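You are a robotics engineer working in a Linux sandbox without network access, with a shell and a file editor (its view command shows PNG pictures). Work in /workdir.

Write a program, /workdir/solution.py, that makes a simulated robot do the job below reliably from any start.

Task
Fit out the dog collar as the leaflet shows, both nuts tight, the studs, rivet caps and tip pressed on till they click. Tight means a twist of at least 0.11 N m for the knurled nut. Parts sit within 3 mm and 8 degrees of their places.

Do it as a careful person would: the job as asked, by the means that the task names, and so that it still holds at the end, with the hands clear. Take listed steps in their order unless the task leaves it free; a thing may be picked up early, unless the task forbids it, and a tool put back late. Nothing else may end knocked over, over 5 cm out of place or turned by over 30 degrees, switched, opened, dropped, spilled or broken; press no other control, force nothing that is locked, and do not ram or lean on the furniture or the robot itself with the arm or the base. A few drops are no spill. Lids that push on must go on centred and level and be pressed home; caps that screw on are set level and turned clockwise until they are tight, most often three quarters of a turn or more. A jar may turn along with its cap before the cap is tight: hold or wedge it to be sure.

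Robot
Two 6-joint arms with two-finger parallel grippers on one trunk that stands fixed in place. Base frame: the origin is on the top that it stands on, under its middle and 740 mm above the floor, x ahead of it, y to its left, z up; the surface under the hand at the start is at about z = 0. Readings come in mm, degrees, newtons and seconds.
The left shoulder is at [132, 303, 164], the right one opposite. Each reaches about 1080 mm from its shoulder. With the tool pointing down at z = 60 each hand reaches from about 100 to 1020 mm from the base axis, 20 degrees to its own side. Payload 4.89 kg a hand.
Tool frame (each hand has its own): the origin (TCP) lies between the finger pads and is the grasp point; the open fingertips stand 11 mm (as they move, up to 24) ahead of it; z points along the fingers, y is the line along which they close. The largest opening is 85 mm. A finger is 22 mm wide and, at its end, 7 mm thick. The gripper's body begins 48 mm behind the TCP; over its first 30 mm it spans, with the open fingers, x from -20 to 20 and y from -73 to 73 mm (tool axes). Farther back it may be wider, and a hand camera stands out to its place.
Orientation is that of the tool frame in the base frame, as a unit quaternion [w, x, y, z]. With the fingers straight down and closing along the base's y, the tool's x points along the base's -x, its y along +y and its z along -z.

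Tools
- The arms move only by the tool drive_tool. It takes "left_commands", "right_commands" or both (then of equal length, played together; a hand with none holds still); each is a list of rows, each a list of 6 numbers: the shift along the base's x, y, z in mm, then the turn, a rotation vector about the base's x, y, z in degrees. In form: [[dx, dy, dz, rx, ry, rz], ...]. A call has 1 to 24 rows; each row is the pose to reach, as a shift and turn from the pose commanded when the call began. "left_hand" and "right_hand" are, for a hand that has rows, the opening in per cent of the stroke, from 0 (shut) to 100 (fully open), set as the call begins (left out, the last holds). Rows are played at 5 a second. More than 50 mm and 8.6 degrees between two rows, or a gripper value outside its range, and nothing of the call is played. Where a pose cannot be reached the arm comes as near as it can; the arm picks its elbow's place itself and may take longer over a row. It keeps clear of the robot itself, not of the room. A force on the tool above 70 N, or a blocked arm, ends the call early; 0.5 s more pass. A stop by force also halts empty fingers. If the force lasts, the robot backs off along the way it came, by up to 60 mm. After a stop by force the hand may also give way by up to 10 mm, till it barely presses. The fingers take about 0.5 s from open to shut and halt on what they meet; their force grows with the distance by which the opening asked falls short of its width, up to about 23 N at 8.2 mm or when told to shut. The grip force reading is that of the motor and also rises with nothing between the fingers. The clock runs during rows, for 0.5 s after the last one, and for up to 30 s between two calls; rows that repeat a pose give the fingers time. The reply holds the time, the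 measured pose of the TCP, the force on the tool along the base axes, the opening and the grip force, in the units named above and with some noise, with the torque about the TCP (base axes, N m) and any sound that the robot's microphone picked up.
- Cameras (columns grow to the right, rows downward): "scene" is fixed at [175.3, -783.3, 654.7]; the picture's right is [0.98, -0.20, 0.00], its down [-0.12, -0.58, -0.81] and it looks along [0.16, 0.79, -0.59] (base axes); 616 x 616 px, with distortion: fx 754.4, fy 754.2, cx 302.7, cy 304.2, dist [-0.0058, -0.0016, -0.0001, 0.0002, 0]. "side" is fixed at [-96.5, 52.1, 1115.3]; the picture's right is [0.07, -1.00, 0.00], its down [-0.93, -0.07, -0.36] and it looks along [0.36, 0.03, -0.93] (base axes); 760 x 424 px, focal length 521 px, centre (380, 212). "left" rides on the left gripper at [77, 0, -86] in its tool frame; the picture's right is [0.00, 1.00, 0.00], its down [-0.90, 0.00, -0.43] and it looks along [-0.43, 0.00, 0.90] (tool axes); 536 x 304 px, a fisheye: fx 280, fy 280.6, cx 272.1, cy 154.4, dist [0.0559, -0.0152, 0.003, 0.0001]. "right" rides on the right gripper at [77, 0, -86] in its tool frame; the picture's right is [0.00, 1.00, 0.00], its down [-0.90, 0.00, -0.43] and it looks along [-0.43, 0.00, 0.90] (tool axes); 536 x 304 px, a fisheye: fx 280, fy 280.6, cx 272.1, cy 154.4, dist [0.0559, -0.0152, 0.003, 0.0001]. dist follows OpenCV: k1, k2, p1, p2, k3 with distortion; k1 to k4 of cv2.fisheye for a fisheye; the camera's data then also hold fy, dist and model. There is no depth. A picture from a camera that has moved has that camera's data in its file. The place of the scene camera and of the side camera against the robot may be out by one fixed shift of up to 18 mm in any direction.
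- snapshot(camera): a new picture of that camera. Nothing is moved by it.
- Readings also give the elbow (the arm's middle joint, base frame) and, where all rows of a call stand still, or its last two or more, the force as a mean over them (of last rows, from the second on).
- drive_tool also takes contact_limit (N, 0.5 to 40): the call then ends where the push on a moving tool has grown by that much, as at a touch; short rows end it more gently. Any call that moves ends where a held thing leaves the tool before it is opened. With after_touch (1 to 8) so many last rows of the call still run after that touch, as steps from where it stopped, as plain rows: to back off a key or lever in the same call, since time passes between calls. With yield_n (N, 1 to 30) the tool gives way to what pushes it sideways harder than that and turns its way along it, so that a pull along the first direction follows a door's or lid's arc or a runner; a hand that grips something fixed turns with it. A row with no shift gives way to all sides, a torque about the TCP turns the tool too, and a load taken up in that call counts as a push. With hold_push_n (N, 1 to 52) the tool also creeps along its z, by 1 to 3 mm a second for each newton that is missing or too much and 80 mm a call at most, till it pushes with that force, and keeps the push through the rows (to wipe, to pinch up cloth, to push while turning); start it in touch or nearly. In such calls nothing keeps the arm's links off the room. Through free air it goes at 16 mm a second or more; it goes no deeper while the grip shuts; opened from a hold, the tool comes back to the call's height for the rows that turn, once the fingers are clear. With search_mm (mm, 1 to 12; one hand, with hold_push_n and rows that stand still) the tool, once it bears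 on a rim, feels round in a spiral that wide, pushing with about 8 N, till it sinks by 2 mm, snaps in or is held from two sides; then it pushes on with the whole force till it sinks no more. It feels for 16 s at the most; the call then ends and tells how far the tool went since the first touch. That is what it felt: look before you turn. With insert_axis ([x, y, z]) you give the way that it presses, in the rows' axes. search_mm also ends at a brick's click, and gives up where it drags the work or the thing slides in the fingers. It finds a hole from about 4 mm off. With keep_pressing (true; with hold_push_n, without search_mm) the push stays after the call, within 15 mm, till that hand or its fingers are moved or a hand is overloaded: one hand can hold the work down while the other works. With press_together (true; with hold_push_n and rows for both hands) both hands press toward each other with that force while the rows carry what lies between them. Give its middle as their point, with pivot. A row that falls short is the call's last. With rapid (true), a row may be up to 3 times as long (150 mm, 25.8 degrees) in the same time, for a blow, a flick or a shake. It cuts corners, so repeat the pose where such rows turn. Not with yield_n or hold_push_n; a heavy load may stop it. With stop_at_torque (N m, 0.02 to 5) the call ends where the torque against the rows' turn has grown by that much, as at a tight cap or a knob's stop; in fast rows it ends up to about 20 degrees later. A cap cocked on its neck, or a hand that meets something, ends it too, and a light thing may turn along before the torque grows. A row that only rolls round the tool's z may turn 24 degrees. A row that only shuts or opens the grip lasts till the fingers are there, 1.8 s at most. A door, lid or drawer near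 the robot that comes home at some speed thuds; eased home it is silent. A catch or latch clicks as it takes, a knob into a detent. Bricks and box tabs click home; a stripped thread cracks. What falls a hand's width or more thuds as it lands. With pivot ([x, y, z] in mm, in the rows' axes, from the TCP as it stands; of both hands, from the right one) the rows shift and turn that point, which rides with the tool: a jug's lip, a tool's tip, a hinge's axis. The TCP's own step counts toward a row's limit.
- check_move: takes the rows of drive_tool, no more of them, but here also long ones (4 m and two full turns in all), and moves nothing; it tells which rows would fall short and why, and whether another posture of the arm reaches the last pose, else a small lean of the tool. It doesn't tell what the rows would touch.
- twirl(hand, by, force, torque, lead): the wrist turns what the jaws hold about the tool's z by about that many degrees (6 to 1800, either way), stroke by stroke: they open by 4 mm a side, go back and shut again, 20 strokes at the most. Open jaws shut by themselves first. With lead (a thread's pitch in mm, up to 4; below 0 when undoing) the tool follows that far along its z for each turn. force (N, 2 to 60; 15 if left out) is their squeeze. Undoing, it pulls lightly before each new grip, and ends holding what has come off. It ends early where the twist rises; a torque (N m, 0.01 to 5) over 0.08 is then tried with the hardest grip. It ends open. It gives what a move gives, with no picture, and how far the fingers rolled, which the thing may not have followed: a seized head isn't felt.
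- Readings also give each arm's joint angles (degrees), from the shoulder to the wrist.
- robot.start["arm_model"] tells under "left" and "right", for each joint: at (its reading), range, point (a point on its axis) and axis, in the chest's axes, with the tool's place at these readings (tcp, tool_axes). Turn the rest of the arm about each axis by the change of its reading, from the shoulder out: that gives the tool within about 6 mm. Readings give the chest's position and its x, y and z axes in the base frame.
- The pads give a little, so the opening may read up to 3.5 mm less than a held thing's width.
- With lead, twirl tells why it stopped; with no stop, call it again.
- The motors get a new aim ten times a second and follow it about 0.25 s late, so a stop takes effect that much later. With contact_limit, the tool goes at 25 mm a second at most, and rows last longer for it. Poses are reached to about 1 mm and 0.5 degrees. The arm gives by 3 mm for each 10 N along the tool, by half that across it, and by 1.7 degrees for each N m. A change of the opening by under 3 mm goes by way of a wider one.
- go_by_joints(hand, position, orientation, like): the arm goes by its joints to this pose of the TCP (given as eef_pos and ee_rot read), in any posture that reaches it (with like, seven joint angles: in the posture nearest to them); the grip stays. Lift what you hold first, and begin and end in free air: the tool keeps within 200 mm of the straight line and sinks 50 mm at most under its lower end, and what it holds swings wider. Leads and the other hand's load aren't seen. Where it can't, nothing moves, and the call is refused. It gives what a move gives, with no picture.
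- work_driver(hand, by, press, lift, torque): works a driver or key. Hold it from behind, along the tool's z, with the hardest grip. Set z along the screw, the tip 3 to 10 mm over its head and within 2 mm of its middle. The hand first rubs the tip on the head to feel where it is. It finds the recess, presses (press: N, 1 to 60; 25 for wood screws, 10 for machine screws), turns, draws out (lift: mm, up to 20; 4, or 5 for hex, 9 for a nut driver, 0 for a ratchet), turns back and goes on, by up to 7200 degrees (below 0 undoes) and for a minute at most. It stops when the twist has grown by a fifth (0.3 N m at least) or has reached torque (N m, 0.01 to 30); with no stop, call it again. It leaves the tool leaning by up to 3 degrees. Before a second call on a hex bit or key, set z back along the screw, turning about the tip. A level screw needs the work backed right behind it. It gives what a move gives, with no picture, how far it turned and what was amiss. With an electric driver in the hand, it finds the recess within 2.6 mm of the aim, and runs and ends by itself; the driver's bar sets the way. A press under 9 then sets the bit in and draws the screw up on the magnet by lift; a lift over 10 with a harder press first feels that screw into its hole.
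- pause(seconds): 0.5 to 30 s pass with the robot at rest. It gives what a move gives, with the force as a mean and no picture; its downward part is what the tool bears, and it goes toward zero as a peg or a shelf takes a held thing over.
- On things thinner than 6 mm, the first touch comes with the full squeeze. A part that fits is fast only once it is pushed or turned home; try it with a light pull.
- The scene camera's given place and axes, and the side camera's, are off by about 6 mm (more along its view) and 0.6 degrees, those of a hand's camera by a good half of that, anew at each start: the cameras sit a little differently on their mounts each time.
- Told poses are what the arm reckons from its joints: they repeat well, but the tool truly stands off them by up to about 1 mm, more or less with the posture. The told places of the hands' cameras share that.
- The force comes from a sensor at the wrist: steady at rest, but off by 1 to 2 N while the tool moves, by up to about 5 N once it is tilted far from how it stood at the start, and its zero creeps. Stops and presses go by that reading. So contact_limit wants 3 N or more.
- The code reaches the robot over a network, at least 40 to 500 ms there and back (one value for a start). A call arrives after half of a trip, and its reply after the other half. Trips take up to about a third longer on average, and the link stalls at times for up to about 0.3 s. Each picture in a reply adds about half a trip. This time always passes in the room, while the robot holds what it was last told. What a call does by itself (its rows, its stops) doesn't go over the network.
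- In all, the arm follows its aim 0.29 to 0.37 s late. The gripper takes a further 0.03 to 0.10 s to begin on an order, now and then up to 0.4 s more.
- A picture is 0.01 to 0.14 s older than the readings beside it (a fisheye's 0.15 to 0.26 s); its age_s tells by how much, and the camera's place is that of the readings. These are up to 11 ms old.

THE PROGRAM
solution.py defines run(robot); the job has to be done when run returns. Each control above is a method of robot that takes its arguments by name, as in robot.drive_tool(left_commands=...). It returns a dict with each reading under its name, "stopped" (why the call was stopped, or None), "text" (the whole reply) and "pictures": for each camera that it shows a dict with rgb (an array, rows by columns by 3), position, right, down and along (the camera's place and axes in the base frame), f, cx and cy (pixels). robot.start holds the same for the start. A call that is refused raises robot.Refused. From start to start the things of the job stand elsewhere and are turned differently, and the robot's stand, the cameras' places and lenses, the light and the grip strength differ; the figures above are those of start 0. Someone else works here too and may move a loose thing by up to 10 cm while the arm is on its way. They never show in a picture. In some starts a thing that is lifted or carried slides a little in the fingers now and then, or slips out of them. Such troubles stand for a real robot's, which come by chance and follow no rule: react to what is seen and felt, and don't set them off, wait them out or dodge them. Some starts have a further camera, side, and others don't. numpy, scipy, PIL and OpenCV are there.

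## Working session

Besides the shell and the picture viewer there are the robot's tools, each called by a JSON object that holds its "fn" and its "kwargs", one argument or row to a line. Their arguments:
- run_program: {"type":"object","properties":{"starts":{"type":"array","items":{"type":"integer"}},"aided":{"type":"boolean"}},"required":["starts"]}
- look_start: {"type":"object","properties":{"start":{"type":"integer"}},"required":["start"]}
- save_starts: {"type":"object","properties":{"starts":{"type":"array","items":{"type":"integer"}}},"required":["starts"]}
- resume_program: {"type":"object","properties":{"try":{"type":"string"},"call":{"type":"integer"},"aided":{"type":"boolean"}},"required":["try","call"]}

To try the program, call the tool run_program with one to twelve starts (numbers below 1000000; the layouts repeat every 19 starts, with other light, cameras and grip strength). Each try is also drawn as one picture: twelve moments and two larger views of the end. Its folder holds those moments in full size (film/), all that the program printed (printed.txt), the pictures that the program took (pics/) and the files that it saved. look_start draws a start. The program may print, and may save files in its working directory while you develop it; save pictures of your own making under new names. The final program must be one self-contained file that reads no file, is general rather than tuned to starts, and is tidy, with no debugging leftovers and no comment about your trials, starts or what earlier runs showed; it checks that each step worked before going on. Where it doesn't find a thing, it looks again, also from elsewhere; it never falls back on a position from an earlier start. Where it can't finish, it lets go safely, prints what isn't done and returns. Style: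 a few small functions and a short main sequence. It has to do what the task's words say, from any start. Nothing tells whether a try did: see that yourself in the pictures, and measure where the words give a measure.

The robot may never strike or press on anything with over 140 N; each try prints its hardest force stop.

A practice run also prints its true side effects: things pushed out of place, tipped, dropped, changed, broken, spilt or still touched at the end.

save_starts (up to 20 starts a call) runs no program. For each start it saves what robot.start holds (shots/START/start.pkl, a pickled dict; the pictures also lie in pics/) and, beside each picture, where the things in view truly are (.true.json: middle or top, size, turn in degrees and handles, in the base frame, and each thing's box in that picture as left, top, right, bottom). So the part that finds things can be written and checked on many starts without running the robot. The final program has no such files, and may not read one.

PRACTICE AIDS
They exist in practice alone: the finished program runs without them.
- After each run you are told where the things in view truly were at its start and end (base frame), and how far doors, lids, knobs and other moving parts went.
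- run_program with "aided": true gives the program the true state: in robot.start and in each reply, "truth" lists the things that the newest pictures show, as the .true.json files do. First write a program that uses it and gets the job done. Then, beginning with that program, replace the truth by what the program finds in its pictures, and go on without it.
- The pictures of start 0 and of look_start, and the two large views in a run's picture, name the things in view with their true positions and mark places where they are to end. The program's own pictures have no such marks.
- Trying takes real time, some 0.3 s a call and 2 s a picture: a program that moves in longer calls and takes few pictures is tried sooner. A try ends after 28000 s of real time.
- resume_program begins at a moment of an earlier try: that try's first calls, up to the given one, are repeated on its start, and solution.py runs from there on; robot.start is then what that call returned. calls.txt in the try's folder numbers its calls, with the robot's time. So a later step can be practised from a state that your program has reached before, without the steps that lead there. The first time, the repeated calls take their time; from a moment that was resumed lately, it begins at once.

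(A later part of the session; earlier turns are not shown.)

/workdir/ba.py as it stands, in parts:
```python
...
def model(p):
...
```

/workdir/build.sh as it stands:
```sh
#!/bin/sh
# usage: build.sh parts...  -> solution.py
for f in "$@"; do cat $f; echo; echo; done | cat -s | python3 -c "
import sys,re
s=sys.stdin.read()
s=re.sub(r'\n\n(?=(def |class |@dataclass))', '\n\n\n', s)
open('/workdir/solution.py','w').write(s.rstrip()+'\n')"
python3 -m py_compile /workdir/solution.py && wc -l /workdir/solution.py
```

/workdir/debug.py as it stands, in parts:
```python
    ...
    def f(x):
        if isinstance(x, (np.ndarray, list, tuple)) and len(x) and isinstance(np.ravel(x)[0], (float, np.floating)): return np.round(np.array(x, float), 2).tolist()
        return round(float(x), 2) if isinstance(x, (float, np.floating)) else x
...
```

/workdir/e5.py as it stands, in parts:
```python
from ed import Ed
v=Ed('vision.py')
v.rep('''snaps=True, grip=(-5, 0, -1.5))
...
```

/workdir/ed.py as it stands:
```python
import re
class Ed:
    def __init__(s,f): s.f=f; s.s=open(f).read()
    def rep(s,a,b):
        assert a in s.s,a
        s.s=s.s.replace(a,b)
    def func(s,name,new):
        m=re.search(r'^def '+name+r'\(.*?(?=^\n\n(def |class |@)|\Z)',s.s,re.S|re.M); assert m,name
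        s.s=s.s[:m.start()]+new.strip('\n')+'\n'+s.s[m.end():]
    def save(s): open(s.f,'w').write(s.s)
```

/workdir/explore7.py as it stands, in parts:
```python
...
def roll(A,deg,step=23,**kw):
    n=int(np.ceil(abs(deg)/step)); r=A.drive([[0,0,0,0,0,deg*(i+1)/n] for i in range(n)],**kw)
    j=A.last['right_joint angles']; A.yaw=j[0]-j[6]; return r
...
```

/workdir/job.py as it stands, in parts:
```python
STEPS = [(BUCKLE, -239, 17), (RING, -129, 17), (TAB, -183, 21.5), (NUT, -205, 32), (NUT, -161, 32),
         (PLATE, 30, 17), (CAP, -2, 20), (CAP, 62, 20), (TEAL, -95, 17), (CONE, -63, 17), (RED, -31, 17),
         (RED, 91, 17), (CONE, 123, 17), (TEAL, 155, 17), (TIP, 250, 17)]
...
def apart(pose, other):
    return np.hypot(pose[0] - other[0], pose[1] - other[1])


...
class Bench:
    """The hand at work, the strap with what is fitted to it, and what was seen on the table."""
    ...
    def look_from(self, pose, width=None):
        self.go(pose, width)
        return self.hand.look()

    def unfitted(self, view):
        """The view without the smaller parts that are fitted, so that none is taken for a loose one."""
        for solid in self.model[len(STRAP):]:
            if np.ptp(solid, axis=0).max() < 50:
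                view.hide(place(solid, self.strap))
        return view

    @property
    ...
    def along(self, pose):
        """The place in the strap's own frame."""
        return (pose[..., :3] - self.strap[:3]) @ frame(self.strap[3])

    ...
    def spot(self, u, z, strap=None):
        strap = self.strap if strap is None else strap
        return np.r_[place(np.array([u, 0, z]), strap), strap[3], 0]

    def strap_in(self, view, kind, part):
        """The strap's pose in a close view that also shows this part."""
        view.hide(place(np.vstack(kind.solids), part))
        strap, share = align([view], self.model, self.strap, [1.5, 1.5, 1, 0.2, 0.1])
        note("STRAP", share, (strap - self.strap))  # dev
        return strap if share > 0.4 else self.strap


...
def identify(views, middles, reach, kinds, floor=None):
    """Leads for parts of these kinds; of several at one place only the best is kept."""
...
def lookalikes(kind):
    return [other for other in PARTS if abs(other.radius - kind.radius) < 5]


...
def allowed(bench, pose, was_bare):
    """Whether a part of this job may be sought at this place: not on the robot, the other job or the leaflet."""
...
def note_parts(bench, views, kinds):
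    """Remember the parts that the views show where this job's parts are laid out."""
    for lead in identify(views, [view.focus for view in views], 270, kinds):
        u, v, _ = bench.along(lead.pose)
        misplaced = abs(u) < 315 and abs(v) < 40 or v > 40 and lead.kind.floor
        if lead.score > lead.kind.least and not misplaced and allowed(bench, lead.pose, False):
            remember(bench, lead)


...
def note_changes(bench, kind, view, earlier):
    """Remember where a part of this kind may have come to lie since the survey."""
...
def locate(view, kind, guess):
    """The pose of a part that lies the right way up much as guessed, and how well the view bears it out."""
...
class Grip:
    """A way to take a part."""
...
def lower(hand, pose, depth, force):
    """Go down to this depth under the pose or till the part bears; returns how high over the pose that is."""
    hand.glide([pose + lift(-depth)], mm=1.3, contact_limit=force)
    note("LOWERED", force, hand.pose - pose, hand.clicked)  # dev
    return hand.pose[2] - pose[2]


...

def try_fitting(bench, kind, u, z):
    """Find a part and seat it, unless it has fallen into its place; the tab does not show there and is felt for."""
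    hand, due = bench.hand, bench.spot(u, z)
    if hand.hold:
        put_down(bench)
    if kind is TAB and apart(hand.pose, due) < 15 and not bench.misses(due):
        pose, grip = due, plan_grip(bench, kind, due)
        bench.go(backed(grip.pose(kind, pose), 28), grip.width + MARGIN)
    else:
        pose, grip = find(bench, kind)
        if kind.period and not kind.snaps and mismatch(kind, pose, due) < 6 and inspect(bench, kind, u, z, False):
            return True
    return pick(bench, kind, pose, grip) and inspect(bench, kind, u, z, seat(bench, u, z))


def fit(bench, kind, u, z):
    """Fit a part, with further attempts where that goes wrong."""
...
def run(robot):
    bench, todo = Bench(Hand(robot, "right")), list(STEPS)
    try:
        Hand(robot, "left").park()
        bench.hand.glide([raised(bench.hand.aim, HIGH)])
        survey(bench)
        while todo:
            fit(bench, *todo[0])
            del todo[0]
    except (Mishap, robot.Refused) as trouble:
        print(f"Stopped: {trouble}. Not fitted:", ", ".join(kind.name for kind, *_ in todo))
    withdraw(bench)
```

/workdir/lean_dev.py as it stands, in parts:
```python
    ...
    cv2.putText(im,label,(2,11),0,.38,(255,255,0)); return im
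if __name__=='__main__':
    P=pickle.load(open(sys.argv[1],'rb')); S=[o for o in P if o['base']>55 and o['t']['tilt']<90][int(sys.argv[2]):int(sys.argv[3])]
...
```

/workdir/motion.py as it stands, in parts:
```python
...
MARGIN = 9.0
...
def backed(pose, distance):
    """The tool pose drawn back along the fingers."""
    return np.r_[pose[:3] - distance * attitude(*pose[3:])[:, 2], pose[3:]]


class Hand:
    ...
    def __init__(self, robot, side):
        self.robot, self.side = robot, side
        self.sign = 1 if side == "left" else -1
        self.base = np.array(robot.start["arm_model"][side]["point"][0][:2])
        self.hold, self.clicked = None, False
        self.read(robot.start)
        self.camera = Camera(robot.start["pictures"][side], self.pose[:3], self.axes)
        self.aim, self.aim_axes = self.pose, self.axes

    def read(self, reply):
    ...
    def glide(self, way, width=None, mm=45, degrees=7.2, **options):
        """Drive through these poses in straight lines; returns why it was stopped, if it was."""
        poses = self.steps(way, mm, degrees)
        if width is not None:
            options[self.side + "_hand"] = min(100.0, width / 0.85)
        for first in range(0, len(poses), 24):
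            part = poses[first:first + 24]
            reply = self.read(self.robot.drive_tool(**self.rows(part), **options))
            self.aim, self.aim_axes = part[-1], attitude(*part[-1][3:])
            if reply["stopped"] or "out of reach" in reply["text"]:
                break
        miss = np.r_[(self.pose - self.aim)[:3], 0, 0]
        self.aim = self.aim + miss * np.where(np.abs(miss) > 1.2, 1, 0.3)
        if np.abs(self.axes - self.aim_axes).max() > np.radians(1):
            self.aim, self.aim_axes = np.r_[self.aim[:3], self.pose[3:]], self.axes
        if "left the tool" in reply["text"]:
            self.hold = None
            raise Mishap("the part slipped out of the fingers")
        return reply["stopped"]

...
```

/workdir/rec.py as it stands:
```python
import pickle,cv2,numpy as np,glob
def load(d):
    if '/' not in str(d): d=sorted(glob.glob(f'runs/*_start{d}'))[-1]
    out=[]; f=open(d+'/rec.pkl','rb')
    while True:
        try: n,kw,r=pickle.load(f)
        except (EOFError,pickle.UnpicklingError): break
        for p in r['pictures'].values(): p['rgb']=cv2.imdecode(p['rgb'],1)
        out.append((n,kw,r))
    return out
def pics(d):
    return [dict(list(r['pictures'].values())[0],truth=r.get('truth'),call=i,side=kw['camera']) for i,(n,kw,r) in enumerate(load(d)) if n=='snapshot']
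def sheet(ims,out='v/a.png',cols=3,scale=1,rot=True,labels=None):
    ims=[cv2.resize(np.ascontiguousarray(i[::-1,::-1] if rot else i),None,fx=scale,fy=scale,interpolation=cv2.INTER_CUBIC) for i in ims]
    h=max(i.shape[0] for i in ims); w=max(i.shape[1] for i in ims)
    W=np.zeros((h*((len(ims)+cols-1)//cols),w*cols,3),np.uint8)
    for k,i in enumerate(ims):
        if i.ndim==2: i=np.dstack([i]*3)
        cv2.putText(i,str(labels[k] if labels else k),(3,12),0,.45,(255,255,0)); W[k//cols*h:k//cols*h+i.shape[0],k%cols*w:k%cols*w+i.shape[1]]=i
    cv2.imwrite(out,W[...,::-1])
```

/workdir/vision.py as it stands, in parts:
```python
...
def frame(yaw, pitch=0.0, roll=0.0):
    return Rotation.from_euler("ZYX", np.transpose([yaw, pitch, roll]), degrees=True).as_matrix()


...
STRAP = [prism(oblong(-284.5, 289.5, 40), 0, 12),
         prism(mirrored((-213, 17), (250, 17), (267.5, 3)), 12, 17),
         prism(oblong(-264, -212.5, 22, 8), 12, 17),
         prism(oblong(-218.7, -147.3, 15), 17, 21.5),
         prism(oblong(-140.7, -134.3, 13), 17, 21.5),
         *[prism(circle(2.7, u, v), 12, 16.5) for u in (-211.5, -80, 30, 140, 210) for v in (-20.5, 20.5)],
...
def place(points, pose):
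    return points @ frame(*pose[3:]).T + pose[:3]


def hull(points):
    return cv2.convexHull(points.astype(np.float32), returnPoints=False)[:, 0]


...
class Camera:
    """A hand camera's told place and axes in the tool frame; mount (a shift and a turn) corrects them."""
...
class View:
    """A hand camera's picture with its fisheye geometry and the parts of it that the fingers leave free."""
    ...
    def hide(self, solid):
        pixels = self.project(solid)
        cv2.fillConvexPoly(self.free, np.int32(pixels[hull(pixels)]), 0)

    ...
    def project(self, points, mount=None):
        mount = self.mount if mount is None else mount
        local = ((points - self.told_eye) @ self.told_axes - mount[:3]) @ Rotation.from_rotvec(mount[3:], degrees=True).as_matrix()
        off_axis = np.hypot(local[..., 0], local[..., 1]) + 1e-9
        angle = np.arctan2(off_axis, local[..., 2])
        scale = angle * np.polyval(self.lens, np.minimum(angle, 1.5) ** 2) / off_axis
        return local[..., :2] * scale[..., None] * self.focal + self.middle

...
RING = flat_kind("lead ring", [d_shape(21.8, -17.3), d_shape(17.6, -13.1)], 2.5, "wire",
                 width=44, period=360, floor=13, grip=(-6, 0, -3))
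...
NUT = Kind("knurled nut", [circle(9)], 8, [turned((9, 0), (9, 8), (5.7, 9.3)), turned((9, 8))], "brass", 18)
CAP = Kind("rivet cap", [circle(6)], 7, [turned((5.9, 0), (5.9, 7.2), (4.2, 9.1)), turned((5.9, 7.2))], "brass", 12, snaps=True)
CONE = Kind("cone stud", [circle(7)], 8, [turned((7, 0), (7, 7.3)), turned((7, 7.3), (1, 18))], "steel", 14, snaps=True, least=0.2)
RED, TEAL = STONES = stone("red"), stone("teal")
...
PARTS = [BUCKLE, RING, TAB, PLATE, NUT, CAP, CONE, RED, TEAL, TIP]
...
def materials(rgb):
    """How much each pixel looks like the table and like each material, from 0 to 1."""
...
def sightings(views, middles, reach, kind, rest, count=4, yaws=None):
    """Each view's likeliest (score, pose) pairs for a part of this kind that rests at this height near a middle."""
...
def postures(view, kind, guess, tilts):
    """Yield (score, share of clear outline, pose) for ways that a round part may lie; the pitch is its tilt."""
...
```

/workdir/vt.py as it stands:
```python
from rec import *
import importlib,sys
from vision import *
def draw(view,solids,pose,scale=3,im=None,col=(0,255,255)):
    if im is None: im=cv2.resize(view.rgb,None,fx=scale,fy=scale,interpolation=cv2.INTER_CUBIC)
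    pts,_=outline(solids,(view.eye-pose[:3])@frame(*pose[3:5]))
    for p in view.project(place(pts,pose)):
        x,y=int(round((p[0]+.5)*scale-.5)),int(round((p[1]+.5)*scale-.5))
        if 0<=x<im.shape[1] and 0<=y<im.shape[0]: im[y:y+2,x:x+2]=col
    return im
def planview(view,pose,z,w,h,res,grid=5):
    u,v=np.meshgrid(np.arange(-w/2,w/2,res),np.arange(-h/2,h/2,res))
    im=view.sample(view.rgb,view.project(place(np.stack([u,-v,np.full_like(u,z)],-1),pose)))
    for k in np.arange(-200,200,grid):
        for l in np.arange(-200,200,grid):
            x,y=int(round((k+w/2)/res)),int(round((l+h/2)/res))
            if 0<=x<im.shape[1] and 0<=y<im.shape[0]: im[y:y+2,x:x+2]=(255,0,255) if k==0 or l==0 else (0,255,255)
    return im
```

```bash
cd /workdir && cat data.py; cat t_nov3.py | head -50; sed -n 153,215p runs/039_start264/log.txt | grep -v "^  #.* r \[" | cut -c1-220; grep -n "=====" runs/039_start264/log.txt | head -20
```

```text
from vt import *
import time,re,os
np.set_printoptions(precision=2,suppress=True,linewidth=170)
RUN={int(d.split('start')[1]):d for d in glob.glob('runs/01[345]_start*')}
def views(d,n=None):
    out=[]; w=85
    for name,kw,r in load(d):
        if name=='start': mount=Camera(r['pictures']['right'],np.array(r['right_eef_pos']),Rotation.from_quat(np.roll(r['right_ee_rot'],-1)).as_matrix())
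        if 'right_width' in r: w=r['right_width']; last=r
        if name=='snapshot':
            v=View(list(r['pictures'].values())[0],mount,w); v.truth=r.get('truth') or []; v.reading=last; out.append(v)
            if len(out)==n: break
    return out
def strap_truth(V):
    t=[t for v in V for t in v.truth if t['name']=='collar strap'][0]; return np.array([t['centre'][0],t['centre'][1]+2,0,t['yaw'],0.])
import time,sys,re
exec(open('/workdir/t_nov.py').read().split("if __name__")[0]); exec(open('motion.py').read()); exec(open('job.py').read())
def note(*a): pass
NAME={'knurled nut':[NUT],'rivet cap':[CAP],'cone stud':[CONE],'stone stud':[RED,TEAL]}
class H: pass
for s in S[int(sys.argv[1])::2]:
    if s['run'][-3:] in('165','166'): continue
    c=camera(s); b=Bench(H()); b.strap=strap=np.array(s['strap']); refs=[mk(p,c) for p,_ in s['ref']]; b.bare=sum(map(bare_table,refs)); orig=[t for _,T in s['ref'] for t in T or []]
    # group the looks into rounds and look for the kind that the log names
    lines=open(s['run']+'/log.txt').read().split('\n'); want={}; cur=None
    for l in lines:
        if l.startswith('====='): cur=(' '.join(l.split()[1:-1]),l.split()[-1])
        m=re.match(r'  #(\d+) picture',l)
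        if m: want[int(m[1])]=cur
    groups={}
    for n,i,p,T in s['pairs']: groups.setdefault(want[n],{}).setdefault(i,(n,p,T))
    for (name,u0),g in groups.items():
        kind=[k for k in PARTS if k.name==name][0]
        if kind.period: continue
        idx=[k for k,st in enumerate(STEPS) if st[0] is kind and st[1]==int(u0)][0]
        b.model=list(STRAP)+[place(so,np.array([u,0,z-4.8*(k is NUT)*0,0,0])) for k,u,z in STEPS[:idx] for so in k.solids]; b.leads=[]; allT=[]
        for i,(n,p,T) in g.items():
            note_changes(b,kind,b.unfitted(mk(p,c)),refs[i]); allT+=T or []
        def what(l):
            t=min(allT,key=lambda t:apart(t['centre'],l.pose)+30*(t['name']=='collar strap'))
            if apart(t['centre'],l.pose)>13: return '-'
            mv=not any(o['name']==t['name'] and apart(o['centre'],t['centre'])<4 for o in orig)
            return ('*' if kind in NAME.get(t['name'],[]) and mv else '')+t['name'].split()[0]+(f"/{t['tilt']}" if t['tilt']>20 else '')
        print(s['run'][-3:],name,len(g),'views:',' '.join(f"{l.score:.2f}@{l.pose[2]:.0f}{what(l)}"+(str(b.along(l.pose)[:2].round().astype(int).tolist()).replace(' ','') if what(l)=='-' else '') for l in sorted(b.leads,key=lambda l:-l.score)[:9]),len(b.leads),flush=True)
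===== knurled nut -205
  #108 picture 28
AGAIN ['0.78 [505. 239.   0.]', '0.13 [302.  85.   5.]', '0.12 [302.  85.  13.]']
  #110 picture 29
AGAIN ['0.78 [505. 239.   0.]', '0.13 [302.  85.   5.]', '0.12 [275. 128.   5.]', '0.12 [302.  85.  13.]']
  #112 picture 30
AGAIN ['0.78 [505. 239.   0.]', '0.14 [304.  86.  13.]', '0.13 [303.  86.   5.]', '0.12 [275. 128.   5.]']
  #114 picture 31
AGAIN ['0.78 [505. 239.   0.]', '0.14 [304.  86.  13.]', '0.13 [303.  86.   5.]', '0.12 [275. 128.   5.]']
  #116 picture 32
AGAIN ['0.78 [505. 239.   0.]', '0.14 [304.  86.  13.]', '0.13 [302.  33.   5.]', '0.13 [303.  86.   5.]']
  #118 picture 33
AGAIN ['0.78 [505. 239.   0.]', '0.14 [304.  86.  13.]', '0.13 [302.  33.   5.]', '0.13 [303.  86.   5.]']
  #120 picture 34
AGAIN ['0.78 [505. 239.   0.]', '0.14 [304.  86.  13.]', '0.13 [302.  33.   5.]', '0.13 [303.  86.   5.]']
  #122 picture 35
AGAIN ['0.78 [505. 239.   0.]', '0.14 [304.  86.  13.]', '0.13 [302.  33.   5.]', '0.13 [303.  86.   5.]']
  #124 picture 36
AGAIN ['0.78 [505. 239.   0.]', '0.14 [304.  86.  13.]', '0.13 [302.  33.   5.]', '0.13 [303.  86.   5.]']
PLAN [505.43, 239.17, 26.12, 30.0, 0.0] w18 a0 t0 cost 0.0
  #129 picture 37
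LOCATE knurled nut 0.91 [506.57, 238.77, 0.0, 0.0, 0.0] 
PLAN [506.57, 238.77, 26.12, 30.0, 0.0] w18 a0 t0 cost 0.0
  #134 picture 38
LOCATE knurled nut 0.89 [507.08, 239.05, 0.0, 0.0, 0.0] 
  #139 picture 39
HELD knurled nut fit 0.69 [-0.17, 0.18, -0.0] 0.0 [0.69, 0.31, 0.45, 0.42] [396.26, 154.81, 41.41, 135.0, 0.0] 
STRAP 0.59 [0.06, -0.08, -0.1, -0.01, -0.02]
LOWERED 4 [-0.73, 0.21, 0.36, -0.54, -0.04] False
STROKE 0 False 
STROKE 1 False 
STROKE 2 False 
48:===== buckle -239
77:===== lead ring -129
105:===== cover tab -183
133:===== knurled nut -205
153:===== knurled nut -205
263:===== knurled nut -161
399:===== knurled nut -161
445:===== knurled nut -161
609:===== knurled nut -161
698:===== knurled nut -161
755:===== knurled nut -161
816:===== knurled nut -161
867:===== knurled nut -161
1000:===== knurled nut -161
1051:===== knurled nut -161
1096:===== knurled nut -161
1142:===== knurled nut -161
1224:===== knurled nut -161
1270:===== knurled nut -161
```

```bash
cd /workdir && cat > t_fitted.py <<'EOF'
import sys,re,ast
from rec import load,sheet
exec(open('vision.py').read()); exec(open('motion.py').read()); exec(open('job.py').read())
np.set_printoptions(precision=2,suppress=True,linewidth=170)
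def note(*a): pass
def true(p): return ''
class H: pass
def setup(d):
    V=[]; w=85; L=open(d+'/log.txt').read().split('\n')
    for name,kw,r in load(d):
        if name=='start': cam=Camera(r['pictures']['right'],np.array(r['right_eef_pos']),Rotation.from_quat(np.roll(r['right_ee_rot'],-1)).as_matrix())
        if 'right_width' in r: w=r['right_width']
        if name=='snapshot': V.append((r['pictures']['right'],w))
    a,b=re.findall(r'\[.*?\]',[l for l in L if l.startswith('CALIB')][-1]); cam.mount[:]=ast.literal_eval(b)
    bench=Bench(H()); bench.strap=np.array(ast.literal_eval(a)); mk=lambda i:View(V[i][0],cam,V[i][1])
    refs=[mk(i) for i in range(1,10)]; bench.bare=sum(map(bare_table,refs))
    return bench,mk,refs,L
if __name__=='__main__':
  for d in sys.argv[1:]:
    bench,mk,refs,L=setup(d); cur=None; n=0; done=set()
    for i,l in enumerate(L):
        if l.startswith('====='): cur=[k for k,s in enumerate(STEPS) if s[1]==int(l.split()[-1])][0]
        m=re.match(r'  #(\d+) picture (\d+)',l)
        if m and L[i+1].startswith('AGAIN') and cur>2 and n<6:
            v=mk(int(m[2])); ref=min(refs,key=lambda r:np.linalg.norm(r.eye-v.eye))
            if apart(v.focus,bench.spot(-200,0))>260: continue
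            n+=1
            for kind in (NUT,CAP,CONE,RED):
                v=mk(int(m[2])); bench.leads=[]
                for k,u,z in STEPS[:cur]:
                    if k in lookalikes(kind):
                        for so in k.solids: v.hide(place(so,bench.spot(u,z)))
                note_changes(bench,kind,v,ref)
                on=[l for l in sorted(bench.leads,key=lambda l:-l.score) if abs(bench.along(l.pose)[1])<32 and abs(bench.along(l.pose)[0])<280]
                print(d[-3:],STEPS[cur][0].name,m[2],kind.name[:4],' '.join(f"{l.score:.2f}{bench.along(l.pose).round().astype(int).tolist()}".replace(' ','') for l in on[:4]))
EOF
python3 t_fitted.py runs/039_start264 runs/039_start260 runs/039_start263 runs/039_start269 runs/039_start267 2>&1 | cut -c1-150 | grep -v "[a-z] $" | head -60
```

```text
264 knurled nut 28 knur 0.17[-237,2,19] 0.15[-123,5,19] 0.14[-248,-13,19]
264 knurled nut 28 rive 0.18[-204,2,19] 0.16[-160,2,19] 0.15[-236,1,19]
264 knurled nut 28 cone 0.23[-237,0,19] 0.16[-125,-7,19] 0.15[-248,-11,19]
264 knurled nut 28 red  0.22[-234,0,19] 0.16[-244,-12,19] 0.15[-126,-8,19]
264 knurled nut 29 knur 0.22[-234,0,19] 0.14[-125,2,19]
264 knurled nut 29 rive 0.24[-230,0,19] 0.16[-159,2,19]
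264 knurled nut 29 cone 0.25[-232,0,19] 0.20[-248,7,19] 0.20[-248,-11,19]
264 knurled nut 29 red  0.22[-231,-1,19] 0.20[-248,7,19] 0.19[-248,-11,19]
264 knurled nut 30 knur 0.13[-122,-6,19]
264 knurled nut 30 rive 0.14[-139,-17,13] 0.14[-139,-19,19]
264 knurled nut 30 cone 0.16[-236,-1,19] 0.13[-126,-7,19] 0.13[-248,-11,19]
264 knurled nut 30 red  0.16[-237,0,19] 0.14[-126,-9,19]
264 knurled nut 31 knur 0.13[-246,-12,19]
264 knurled nut 31 cone 0.18[-247,-11,19]
264 knurled nut 31 red  0.18[-247,-11,19]
264 knurled nut 41 knur 0.15[-248,-13,19] 0.15[-123,4,19] 0.13[-238,3,19]
264 knurled nut 41 rive 0.16[-162,0,19] 0.13[-238,1,19] 0.13[-226,-18,13] 0.12[-222,-19,19]
264 knurled nut 41 cone 0.23[-239,1,19] 0.16[-126,-8,19] 0.15[-246,-12,19]
264 knurled nut 41 red  0.22[-237,1,19] 0.16[-245,-12,19] 0.16[-126,-9,19]
264 knurled nut 42 knur 0.24[-235,1,19] 0.13[-124,4,19]
264 knurled nut 42 rive 0.25[-232,0,19] 0.18[-160,1,19]
264 knurled nut 42 cone 0.26[-233,0,19] 0.19[-248,-11,19] 0.19[-249,7,19]
264 knurled nut 42 red  0.24[-233,-1,19] 0.20[-249,-11,19] 0.19[-250,7,19]
260 rivet cap 40 knur 0.16[-4,0,19] 0.12[-119,-2,19]
260 rivet cap 40 rive 0.14[-5,6,19]
260 rivet cap 40 cone 0.17[-6,5,19]
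260 rivet cap 40 red  0.16[-5,5,19]
269 cone stud 66 red  
267 name plate 33 knur 0.17[-241,-9,19] 0.15[-241,6,19]
267 name plate 33 cone 0.16[-240,-11,19] 0.16[-241,8,19]
267 name plate 33 red  0.17[-240,-11,19] 0.14[-239,7,19]
267 name plate 34 knur 0.14[-250,10,19]
267 name plate 34 red  
267 name plate 35 knur 0.13[-250,9,19]
267 name plate 35 rive 0.13[-126,5,19]
267 name plate 35 cone 0.16[-126,3,19] 0.13[-250,-10,19]
267 name plate 35 red  0.15[-126,3,19] 0.12[-249,-10,19]
267 name plate 36 rive 0.12[-138,19,13]
267 name plate 36 red  
```

```bash
cd /workdir && cat > /tmp/a.py <<'EOF'
import sys; sys.argv=['x']
exec(open('/workdir/t_fitted.py').read().split("if __name__")[0])
bench,mk,refs,L=setup('runs/039_start264')
ims=[]
for i in (27,28,29,39,40):
    v=mk(i); c,r=np.int32(v.project(bench.spot(-225,22)[:3])); h=50 if i in(28,29) else 100
    im=cv2.getRectSubPix(v.rgb,(2*h,2*h),(float(c),float(r))); ims.append(cv2.resize(im,(400,400),interpolation=cv2.INTER_CUBIC))
sheet(ims,'v/a.png',3,rot=False)
EOF
PYTHONPATH=. python3 /tmp/a.py
```

```text
Traceback (most recent call last):
  File "/tmp/a.py", line 2, in <module>
    exec(open('/workdir/t_fitted.py').read().split("if __name__")[0])
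    ~~~~^^^^^^^^^^^^^^^^^^^^^^^^^^^^^^^^^^^^^^^^^^^^^^^^^^^^^^^^^^^^^
  File "<string>", line 2, in <module>
  File "/workdir/rec.py", line 1, in <module>
    import pickle,cv2,numpy as np,glob
ModuleNotFoundError: No module named 'cv2'
```

View /workdir/v/a.png

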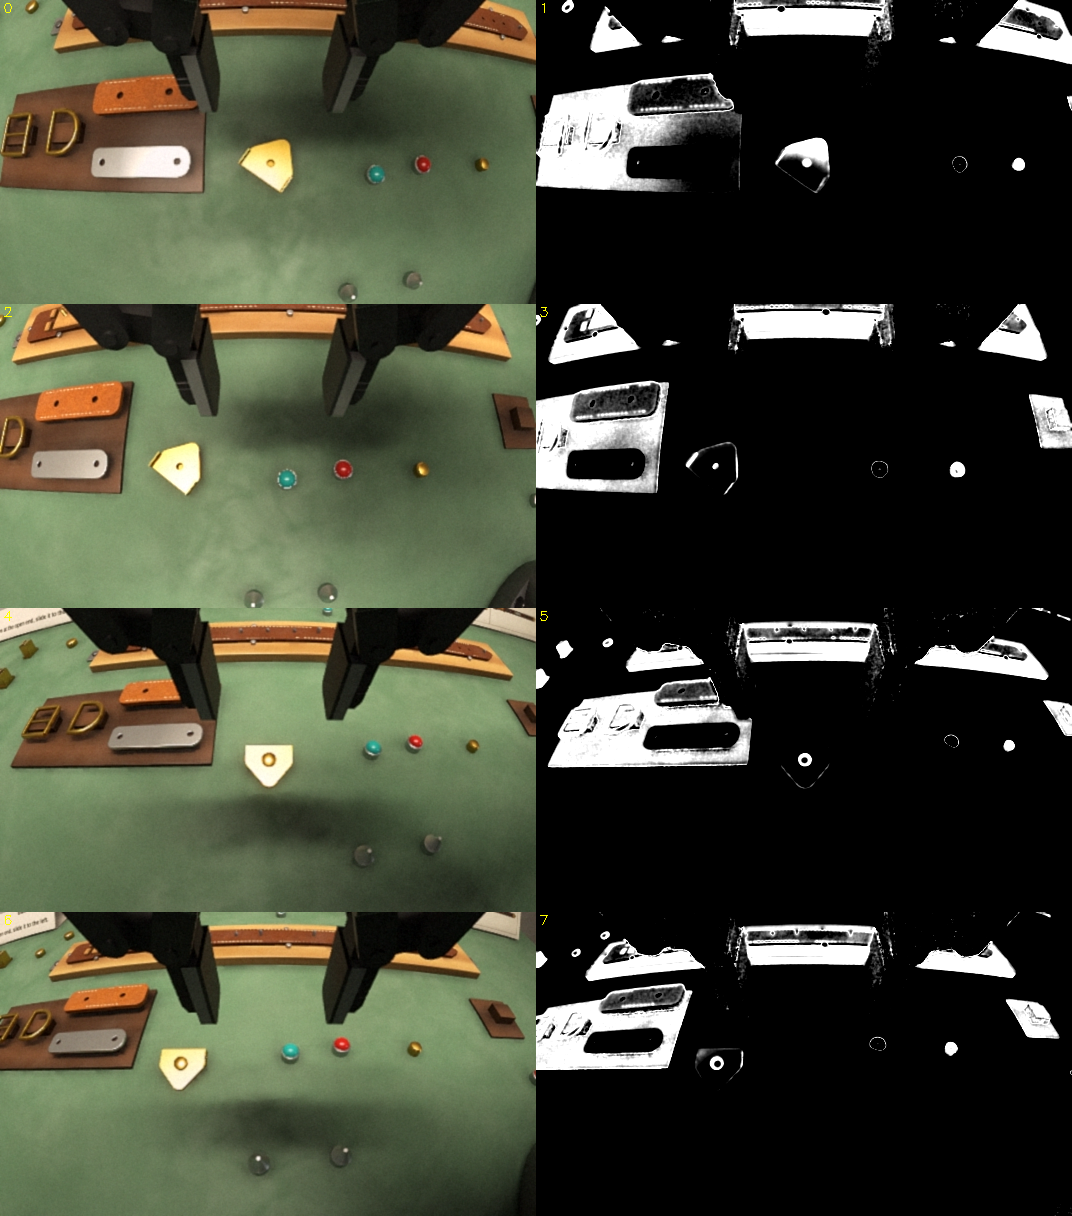

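```bash
cd /workdir && cp /tmp/a.py a_.py && python3 a_.py
```

```text
(no output)
```

View /workdir/v/a.png

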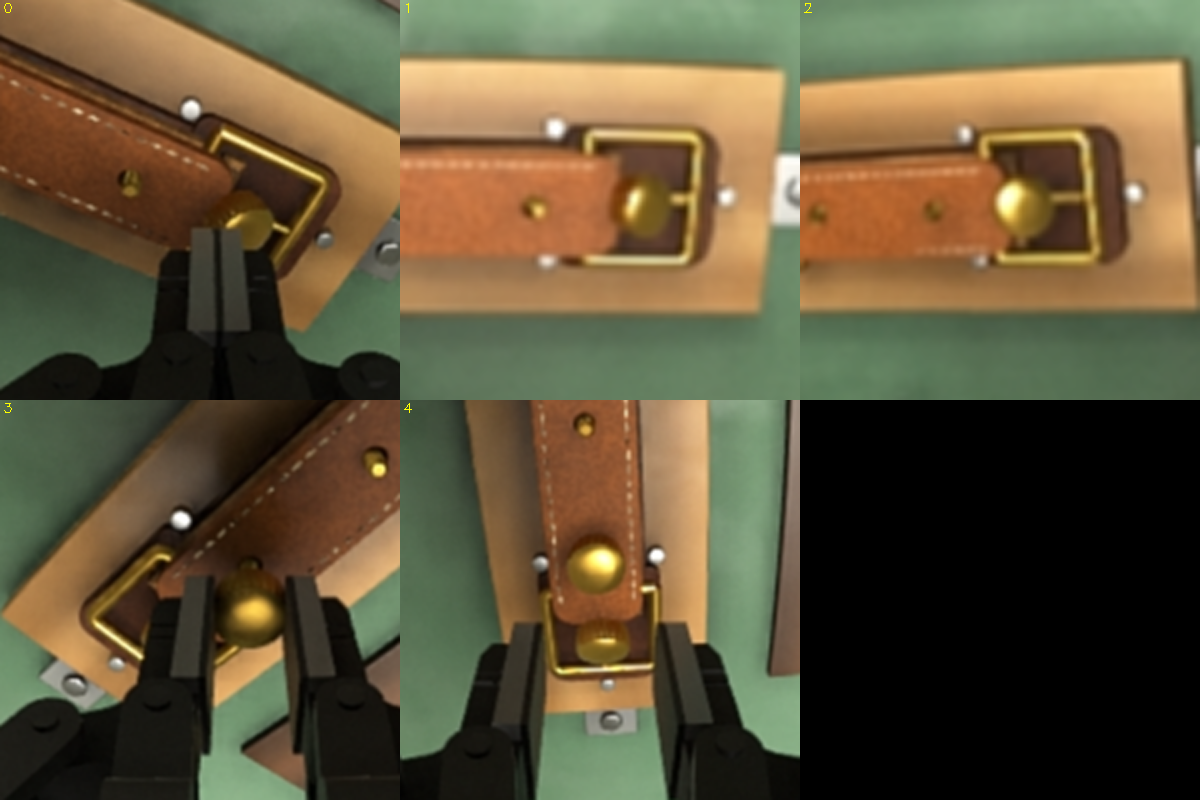

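```bash
cd /workdir && cat > a_.py <<'EOF'
import sys,glob; sys.argv=['x']
exec(open('/workdir/t_fitted.py').read().split("if __name__")[0])
def probe(bench,v,kind,u,w,z=19):
    rough=bench.spot(u,z)+np.r_[frame(bench.strap[3])[:,1]*w,0,0]
    s,middle=sightings([v],[rough],12,kind,rough[2],1)[0]
    out=[]
    for T in ((0,),(30,),(90,118,140,180)):
        sc,sh,p=max(postures(v,kind,middle,T),key=lambda f:f[0]); out.append(f"t{p[4]:.0f} {sc:.2f}/{sh:.2f} {bench.along(p)[:2].round().astype(int).tolist()}".replace(', ',','))
    return f"{s:.2f} "+' '.join(out)
bench,mk,refs,L=setup('runs/039_start264')
for z in (19,25): print('true',z,probe(bench,mk(40),NUT,-237,0,z))
for d in sorted(glob.glob('runs/039_*'))[:4]:
    bench,mk,refs,L=setup(d); pic=None
    for l in L:
        m=re.match(r'  #(\d+) picture (\d+)',l)
        if m: pic=int(m[2])
        if l.startswith(('SEATED knurled','SEATED cover')):
            u0=bench.along(np.array(ast.literal_eval(re.findall(r'\[.*?\]',l)[-1])))[0]
            for kind in (NUT,CONE):
              for u,w in ((-248,-11),(-240,0)) if u0<-170 else ((-124,3),):
                print(d[-3:],pic,kind.name[:4],u,w,probe(bench,mk(pic),kind,u,w))
EOF
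python3 a_.py | head -50
```

```text
true 19 0.32 t0 0.57/0.52 [-243,1] t30 0.72/0.71 [-239,2] t90 0.73/0.72 [-238,1]
true 25 0.32 t0 0.69/0.63 [-239,1] t30 0.79/0.78 [-235,1] t90 0.75/0.74 [-234,1]
259 24 knur -248 -11 0.19 t0 0.66/0.57 [-248,-9] t30 0.61/0.55 [-248,-10] t90 0.79/0.75 [-252,-9]
259 24 knur -240 0 0.18 t0 0.66/0.58 [-248,-9] t30 0.61/0.55 [-248,-9] t90 0.78/0.75 [-253,-8]
259 24 cone -248 -11 0.10 t0 0.48/0.47 [-250,-7] t30 0.51/0.55 [-250,-8] t90 0.59/0.63 [-250,-9]
259 24 cone -240 0 0.10 t0 0.47/0.46 [-250,-7] t30 0.52/0.56 [-250,-8] t90 0.60/0.64 [-253,-9]
259 28 knur -248 -11 0.10 t0 0.56/0.52 [-243,-8] t30 0.65/0.63 [-246,-8] t140 0.78/0.65 [-244,-8]
259 28 knur -240 0 0.12 t0 0.65/0.61 [-243,8] t30 0.62/0.64 [-239,7] t90 0.62/0.66 [-240,5]
259 28 cone -248 -11 0.06 t0 0.39/0.37 [-264,-4] t30 0.54/0.58 [-262,-6] t90 0.59/0.44 [-258,-6]
259 28 cone -240 0 0.10 t0 0.36/0.36 [-242,8] t30 0.49/0.52 [-239,9] t140 0.53/0.52 [-242,9]
259 32 knur -124 3 0.13 t0 0.47/0.39 [-123,-8] t30 0.54/0.49 [-122,-7] t90 0.61/0.58 [-122,-8]
259 32 cone -124 3 0.08 t0 0.42/0.41 [-123,-10] t30 0.47/0.50 [-127,-10] t90 0.58/0.52 [-122,-12]
260 24 knur -248 -11 0.14 t0 0.51/0.43 [-261,-11] t30 0.50/0.47 [-260,-11] t140 0.73/0.70 [-262,-11]
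260 24 knur -240 0 0.11 t0 0.54/0.52 [-239,-9] t30 0.64/0.64 [-245,-8] t90 0.76/0.78 [-241,-5]
260 24 cone -248 -11 0.10 t0 0.40/0.39 [-243,-9] t30 0.48/0.51 [-239,-10] t140 0.47/0.51 [-244,-9]
260 24 cone -240 0 0.10 t0 0.39/0.39 [-243,-9] t30 0.49/0.52 [-238,-10] t140 0.59/0.47 [-245,-7]
260 28 knur -248 -11 0.07 t0 0.59/0.55 [-244,-8] t30 0.60/0.61 [-241,-9] t118 0.73/0.55 [-243,-7]
260 28 knur -240 0 0.11 t0 0.53/0.51 [-243,8] t30 0.64/0.65 [-240,7] t90 0.59/0.53 [-244,4]
260 28 cone -248 -11 0.05 t0 0.39/0.38 [-255,-4] t30 0.49/0.52 [-263,-1] t118 0.59/0.47 [-252,-3]
260 28 cone -240 0 0.09 t0 0.40/0.39 [-241,7] t30 0.44/0.47 [-247,8] t140 0.61/0.46 [-248,9]
260 32 knur -124 3 0.13 t0 0.49/0.42 [-123,-5] t30 0.50/0.48 [-125,-7] t140 0.48/0.39 [-126,-6]
260 32 cone -124 3 0.08 t0 0.38/0.37 [-121,4] t30 0.40/0.43 [-119,2] t90 0.50/0.49 [-118,4]
261 24 knur -248 -11 0.14 t0 0.49/0.42 [-260,-7] t30 0.48/0.45 [-261,-7] t140 0.74/0.73 [-262,-6]
261 24 knur -240 0 0.14 t0 0.53/0.51 [-239,-9] t30 0.62/0.62 [-241,-9] t90 0.68/0.69 [-241,-5]
261 24 cone -248 -11 0.10 t0 0.45/0.44 [-244,-8] t30 0.47/0.51 [-240,-8] t140 0.60/0.45 [-244,-8]
261 24 cone -240 0 0.10 t0 0.44/0.43 [-244,-8] t30 0.47/0.51 [-239,-8] t140 0.63/0.48 [-245,-10]
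261 28 knur -248 -11 0.09 t0 0.55/0.52 [-240,-9] t30 0.70/0.70 [-241,-10] t118 0.68/0.49 [-245,-7]
261 28 knur -240 0 0.11 t0 0.56/0.53 [-242,7] t30 0.63/0.64 [-241,7] t118 0.68/0.63 [-246,7]
261 28 cone -248 -11 0.06 t0 0.38/0.37 [-255,-3] t30 0.55/0.58 [-255,-4] t118 0.59/0.57 [-252,-4]
261 28 cone -240 0 0.10 t0 0.39/0.38 [-246,10] t30 0.45/0.48 [-243,8] t140 0.49/0.49 [-243,9]
261 32 knur -124 3 0.14 t0 0.56/0.50 [-122,-5] t30 0.57/0.54 [-124,-7] t90 0.62/0.57 [-119,-9]
261 32 cone -124 3 0.09 t0 0.49/0.48 [-125,-10] t30 0.52/0.55 [-123,-10] t90 0.66/0.63 [-123,-13]
262 40 knur -248 -11 0.20 t0 0.70/0.63 [-250,-9] t30 0.60/0.57 [-248,-10] t90 0.77/0.74 [-254,-9]
262 40 knur -240 0 0.20 t0 0.67/0.60 [-250,-9] t30 0.61/0.56 [-249,-9] t90 0.75/0.73 [-254,-9]
262 40 cone -248 -11 0.13 t0 0.53/0.51 [-249,-7] t30 0.53/0.55 [-250,-8] t90 0.65/0.68 [-252,-8]
262 40 cone -240 0 0.13 t0 0.52/0.50 [-249,-7] t30 0.57/0.60 [-250,-8] t90 0.65/0.68 [-252,-8]
262 44 knur -248 -11 0.13 t0 0.56/0.52 [-243,-9] t30 0.61/0.61 [-238,-10] t140 0.60/0.60 [-243,-9]
262 44 knur -240 0 0.13 t0 0.58/0.54 [-243,-9] t30 0.61/0.60 [-239,-10] t140 0.59/0.60 [-243,-9]
262 44 cone -248 -11 0.08 t0 0.36/0.34 [-261,-6] t30 0.51/0.54 [-261,-6] t90 0.58/0.42 [-258,-6]
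262 44 cone -240 0 0.09 t0 0.43/0.42 [-241,7] t30 0.49/0.52 [-243,8] t140 0.52/0.38 [-247,8]
262 48 knur -124 3 0.16 t0 0.49/0.42 [-125,-9] t30 0.55/0.53 [-125,-8] t90 0.56/0.54 [-122,-10]
262 48 cone -124 3 0.08 t0 0.36/0.35 [-122,-8] t30 0.41/0.44 [-127,-6] t90 0.50/0.35 [-118,-7]
```

```bash
cd /workdir && cat > a_.py <<'EOF'
import sys,glob; sys.argv=['x']
exec(open('/workdir/t_fitted.py').read().split("if __name__")[0])
def blank(bench,v):
    for kind,u,z in STEPS[:2]:
        rims=[v.project(place(s,bench.spot(u,z))) for s in kind.solids]
        wire=cv2.fillPoly(np.zeros_like(v.free),[np.int32(16*r[hull(r)]) for r in rims],1,shift=4)
        wire=cv2.dilate(wire,np.ones((3,3)))
        for n in v.materials: v.materials[n]=v.materials[n]*(1-wire)
    return v
def probe(bench,mk,i,kind,u,z=19):
    return '/'.join(f"{sightings([v],[bench.spot(u,z)],20,kind,z,1)[0][0]:.2f}" for v in (mk(i),blank(bench,mk(i))))
bench,mk,refs,L=setup('runs/039_start264')
for i in (28,29,41,42,40): print('true',i,[probe(bench,mk,i,k,-239) for k in (NUT,CAP)])
for d in sorted(glob.glob('runs/039_*')):
    if '264' in d: continue
    bench,mk,refs,L=setup(d); pic=None; o=[]
    for l in L:
        m=re.match(r'  #(\d+) picture (\d+)',l)
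        if m: pic=int(m[2])
        if l.startswith(('SEATED cover')):
            o+=[kind.name[:3]+' '+probe(bench,mk,pic,kind,u) for kind in (NUT,CAP,CONE,RED) for u in (-243,-122)]
    print(d[-3:],*o)
EOF
python3 a_.py | head -50
```

```text
true 28 ['0.16/0.26', '0.16/0.42']
true 29 ['0.30/0.30', '0.28/0.42']
true 41 ['0.12/0.30', '0.15/0.40']
true 42 ['0.31/0.34', '0.28/0.45']
true 40 ['0.32/0.34', '0.23/0.22']
259 knu 0.18/0.26 knu 0.10/0.13 riv 0.13/0.26 riv 0.10/0.18 con 0.10/0.10 con 0.09/0.09 red 0.15/0.11 red 0.18/0.17
260 knu 0.15/0.25 knu 0.14/0.32 riv 0.14/0.20 riv 0.10/0.22 con 0.10/0.10 con 0.09/0.09 red 0.21/0.21 red 0.14/0.12
261 knu 0.14/0.23 knu 0.15/0.23 riv 0.15/0.21 riv 0.14/0.22 con 0.10/0.10 con 0.09/0.09 red 0.19/0.20 red 0.13/0.10
262 knu 0.21/0.20 knu 0.14/0.19 riv 0.16/0.22 riv 0.16/0.32 con 0.15/0.15 con 0.09/0.09 red 0.11/0.09 red 0.16/0.18
263 knu 0.16/0.24 knu 0.14/0.33 riv 0.15/0.21 riv 0.12/0.27 con 0.10/0.10 con 0.08/0.08 red 0.20/0.21 red 0.14/0.10
265 knu 0.15/0.22 knu 0.11/0.31 riv 0.15/0.22 riv 0.08/0.23 con 0.11/0.11 con 0.09/0.09 red 0.22/0.23 red 0.14/0.10
266 knu 0.18/0.26 knu 0.14/0.13 riv 0.12/0.21 riv 0.14/0.23 con 0.11/0.10 con 0.09/0.09 red 0.12/0.10 red 0.15/0.16
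267 knu 0.19/0.21 knu 0.14/0.13 riv 0.13/0.19 riv 0.16/0.20 con 0.18/0.19 con 0.09/0.09 red 0.11/0.09 red 0.16/0.18
268 knu 0.18/0.24 knu 0.11/0.27 riv 0.16/0.22 riv 0.09/0.22 con 0.11/0.11 con 0.09/0.09 red 0.21/0.21 red 0.11/0.09
269 knu 0.16/0.23 knu 0.12/0.26 riv 0.15/0.21 riv 0.11/0.25 con 0.10/0.10 con 0.08/0.08 red 0.19/0.21 red 0.14/0.10
270 knu 0.15/0.29 knu 0.12/0.20 riv 0.10/0.26 riv 0.14/0.30 con 0.10/0.10 con 0.10/0.10 red 0.13/0.10 red 0.15/0.15
```

```bash
cd /workdir && for f in vision motion job; do cp $f.py ${f}_v10.py; done && python3 - <<'EOF'
from ed import Ed
e=Ed('job.py')
e.rep('''        """The view without the smaller parts that are fitted, so that none is taken for a loose one."""
        for solid in self.model[len(STRAP):]:
            if np.ptp(solid, axis=0).max() < 50:
                view.hide(place(solid, self.strap))
        return view
''','''        """The view without the fitted parts that may be taken for loose ones, save for wire that a part fell on."""
        for solid in (place(solid, self.strap) for solid in self.model[len(STRAP):]):
            fallen_on = any(apart(solid.mean(0), slip) < 40 for slip in self.hand.slips)
            if np.ptp(solid, axis=0).max() < (25 if fallen_on else 50):
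                view.hide(solid)
        return view
''')
e.rep('''    for lead in identify(views, [view.focus for view in views], 270, kinds):
        u, v, _ = bench.along(lead.pose)
        misplaced = abs(u) < 315 and abs(v) < 40 or v > 40 and lead.kind.floor
        if lead.score > lead.kind.least and not misplaced and allowed(bench, lead.pose, False):''','''    for lead in identify(views, [view.focus for view in views], 270, PARTS):
        u, v, _ = bench.along(lead.pose)
        misplaced = abs(u) < 315 and abs(v) < 40 or v > 40 and lead.kind.floor
        if lead.kind in kinds and lead.score > lead.kind.least and not misplaced and allowed(bench, lead.pose, False):''')
e.rep('"""Remember the parts that the views show where this job\'s parts are laid out."""','"""Remember the parts of these kinds that the views show where this job\'s parts are laid out."""')
e.rep('''def try_fitting(''','''def square_up(bench, kind, u, z):
    """Centre the buckle or the ring between the fingers if it has wandered in its groove."""
    hand, grip = bench.hand, Grip(180 * (kind is RING), kind.width)
    for k in range(3):
        view = bench.look_from(backed(grip.pose(kind, bench.spot(u, z)), 28), grip.width + MARGIN + 3)
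        pose, share = locate(view, kind, bench.spot(u, z))
        due = bench.spot(u, z, bench.strap_in(view, kind, pose))
        note("SQUARE", kind.name, k, share, (pose - due)[[0, 1, 3]], due, true(due), [t['centre'] for t in REC.truth or [] if t['name'] == 'collar strap'])  # dev
        if k: return  # dev
        if apart(pose, due) < 1 and 0:
            return
        lower(hand, grip.pose(kind, due), -1, 5)
        hand.grip(grip.width - 6)
        hand.grip(grip.width + MARGIN)
    print(f"The {kind.name} may be off its place.")


def try_fitting(''')
e.rep('''            fit(bench, *todo[0])
            del todo[0]
''','''            fit(bench, *todo[0])
            if todo.pop(0)[0] is NUT:
                for step in STEPS[:2]:
                    square_up(bench, *step)
''')
e.save()
e=Ed('motion.py')
e.rep("self.hold, self.clicked = None, False","self.hold, self.clicked, self.slips = None, False, []")
e.rep("""            self.hold = None
            raise Mishap""","""            self.hold = None
            self.slips.append(self.pose)
            raise Mishap""")
e.save()
EOF
echo 'STEPS = STEPS[:5]' > first5.py
./build.sh vision.py motion.py job.py first5.py debug.py
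```

```text
1363 /workdir/solution.py
```

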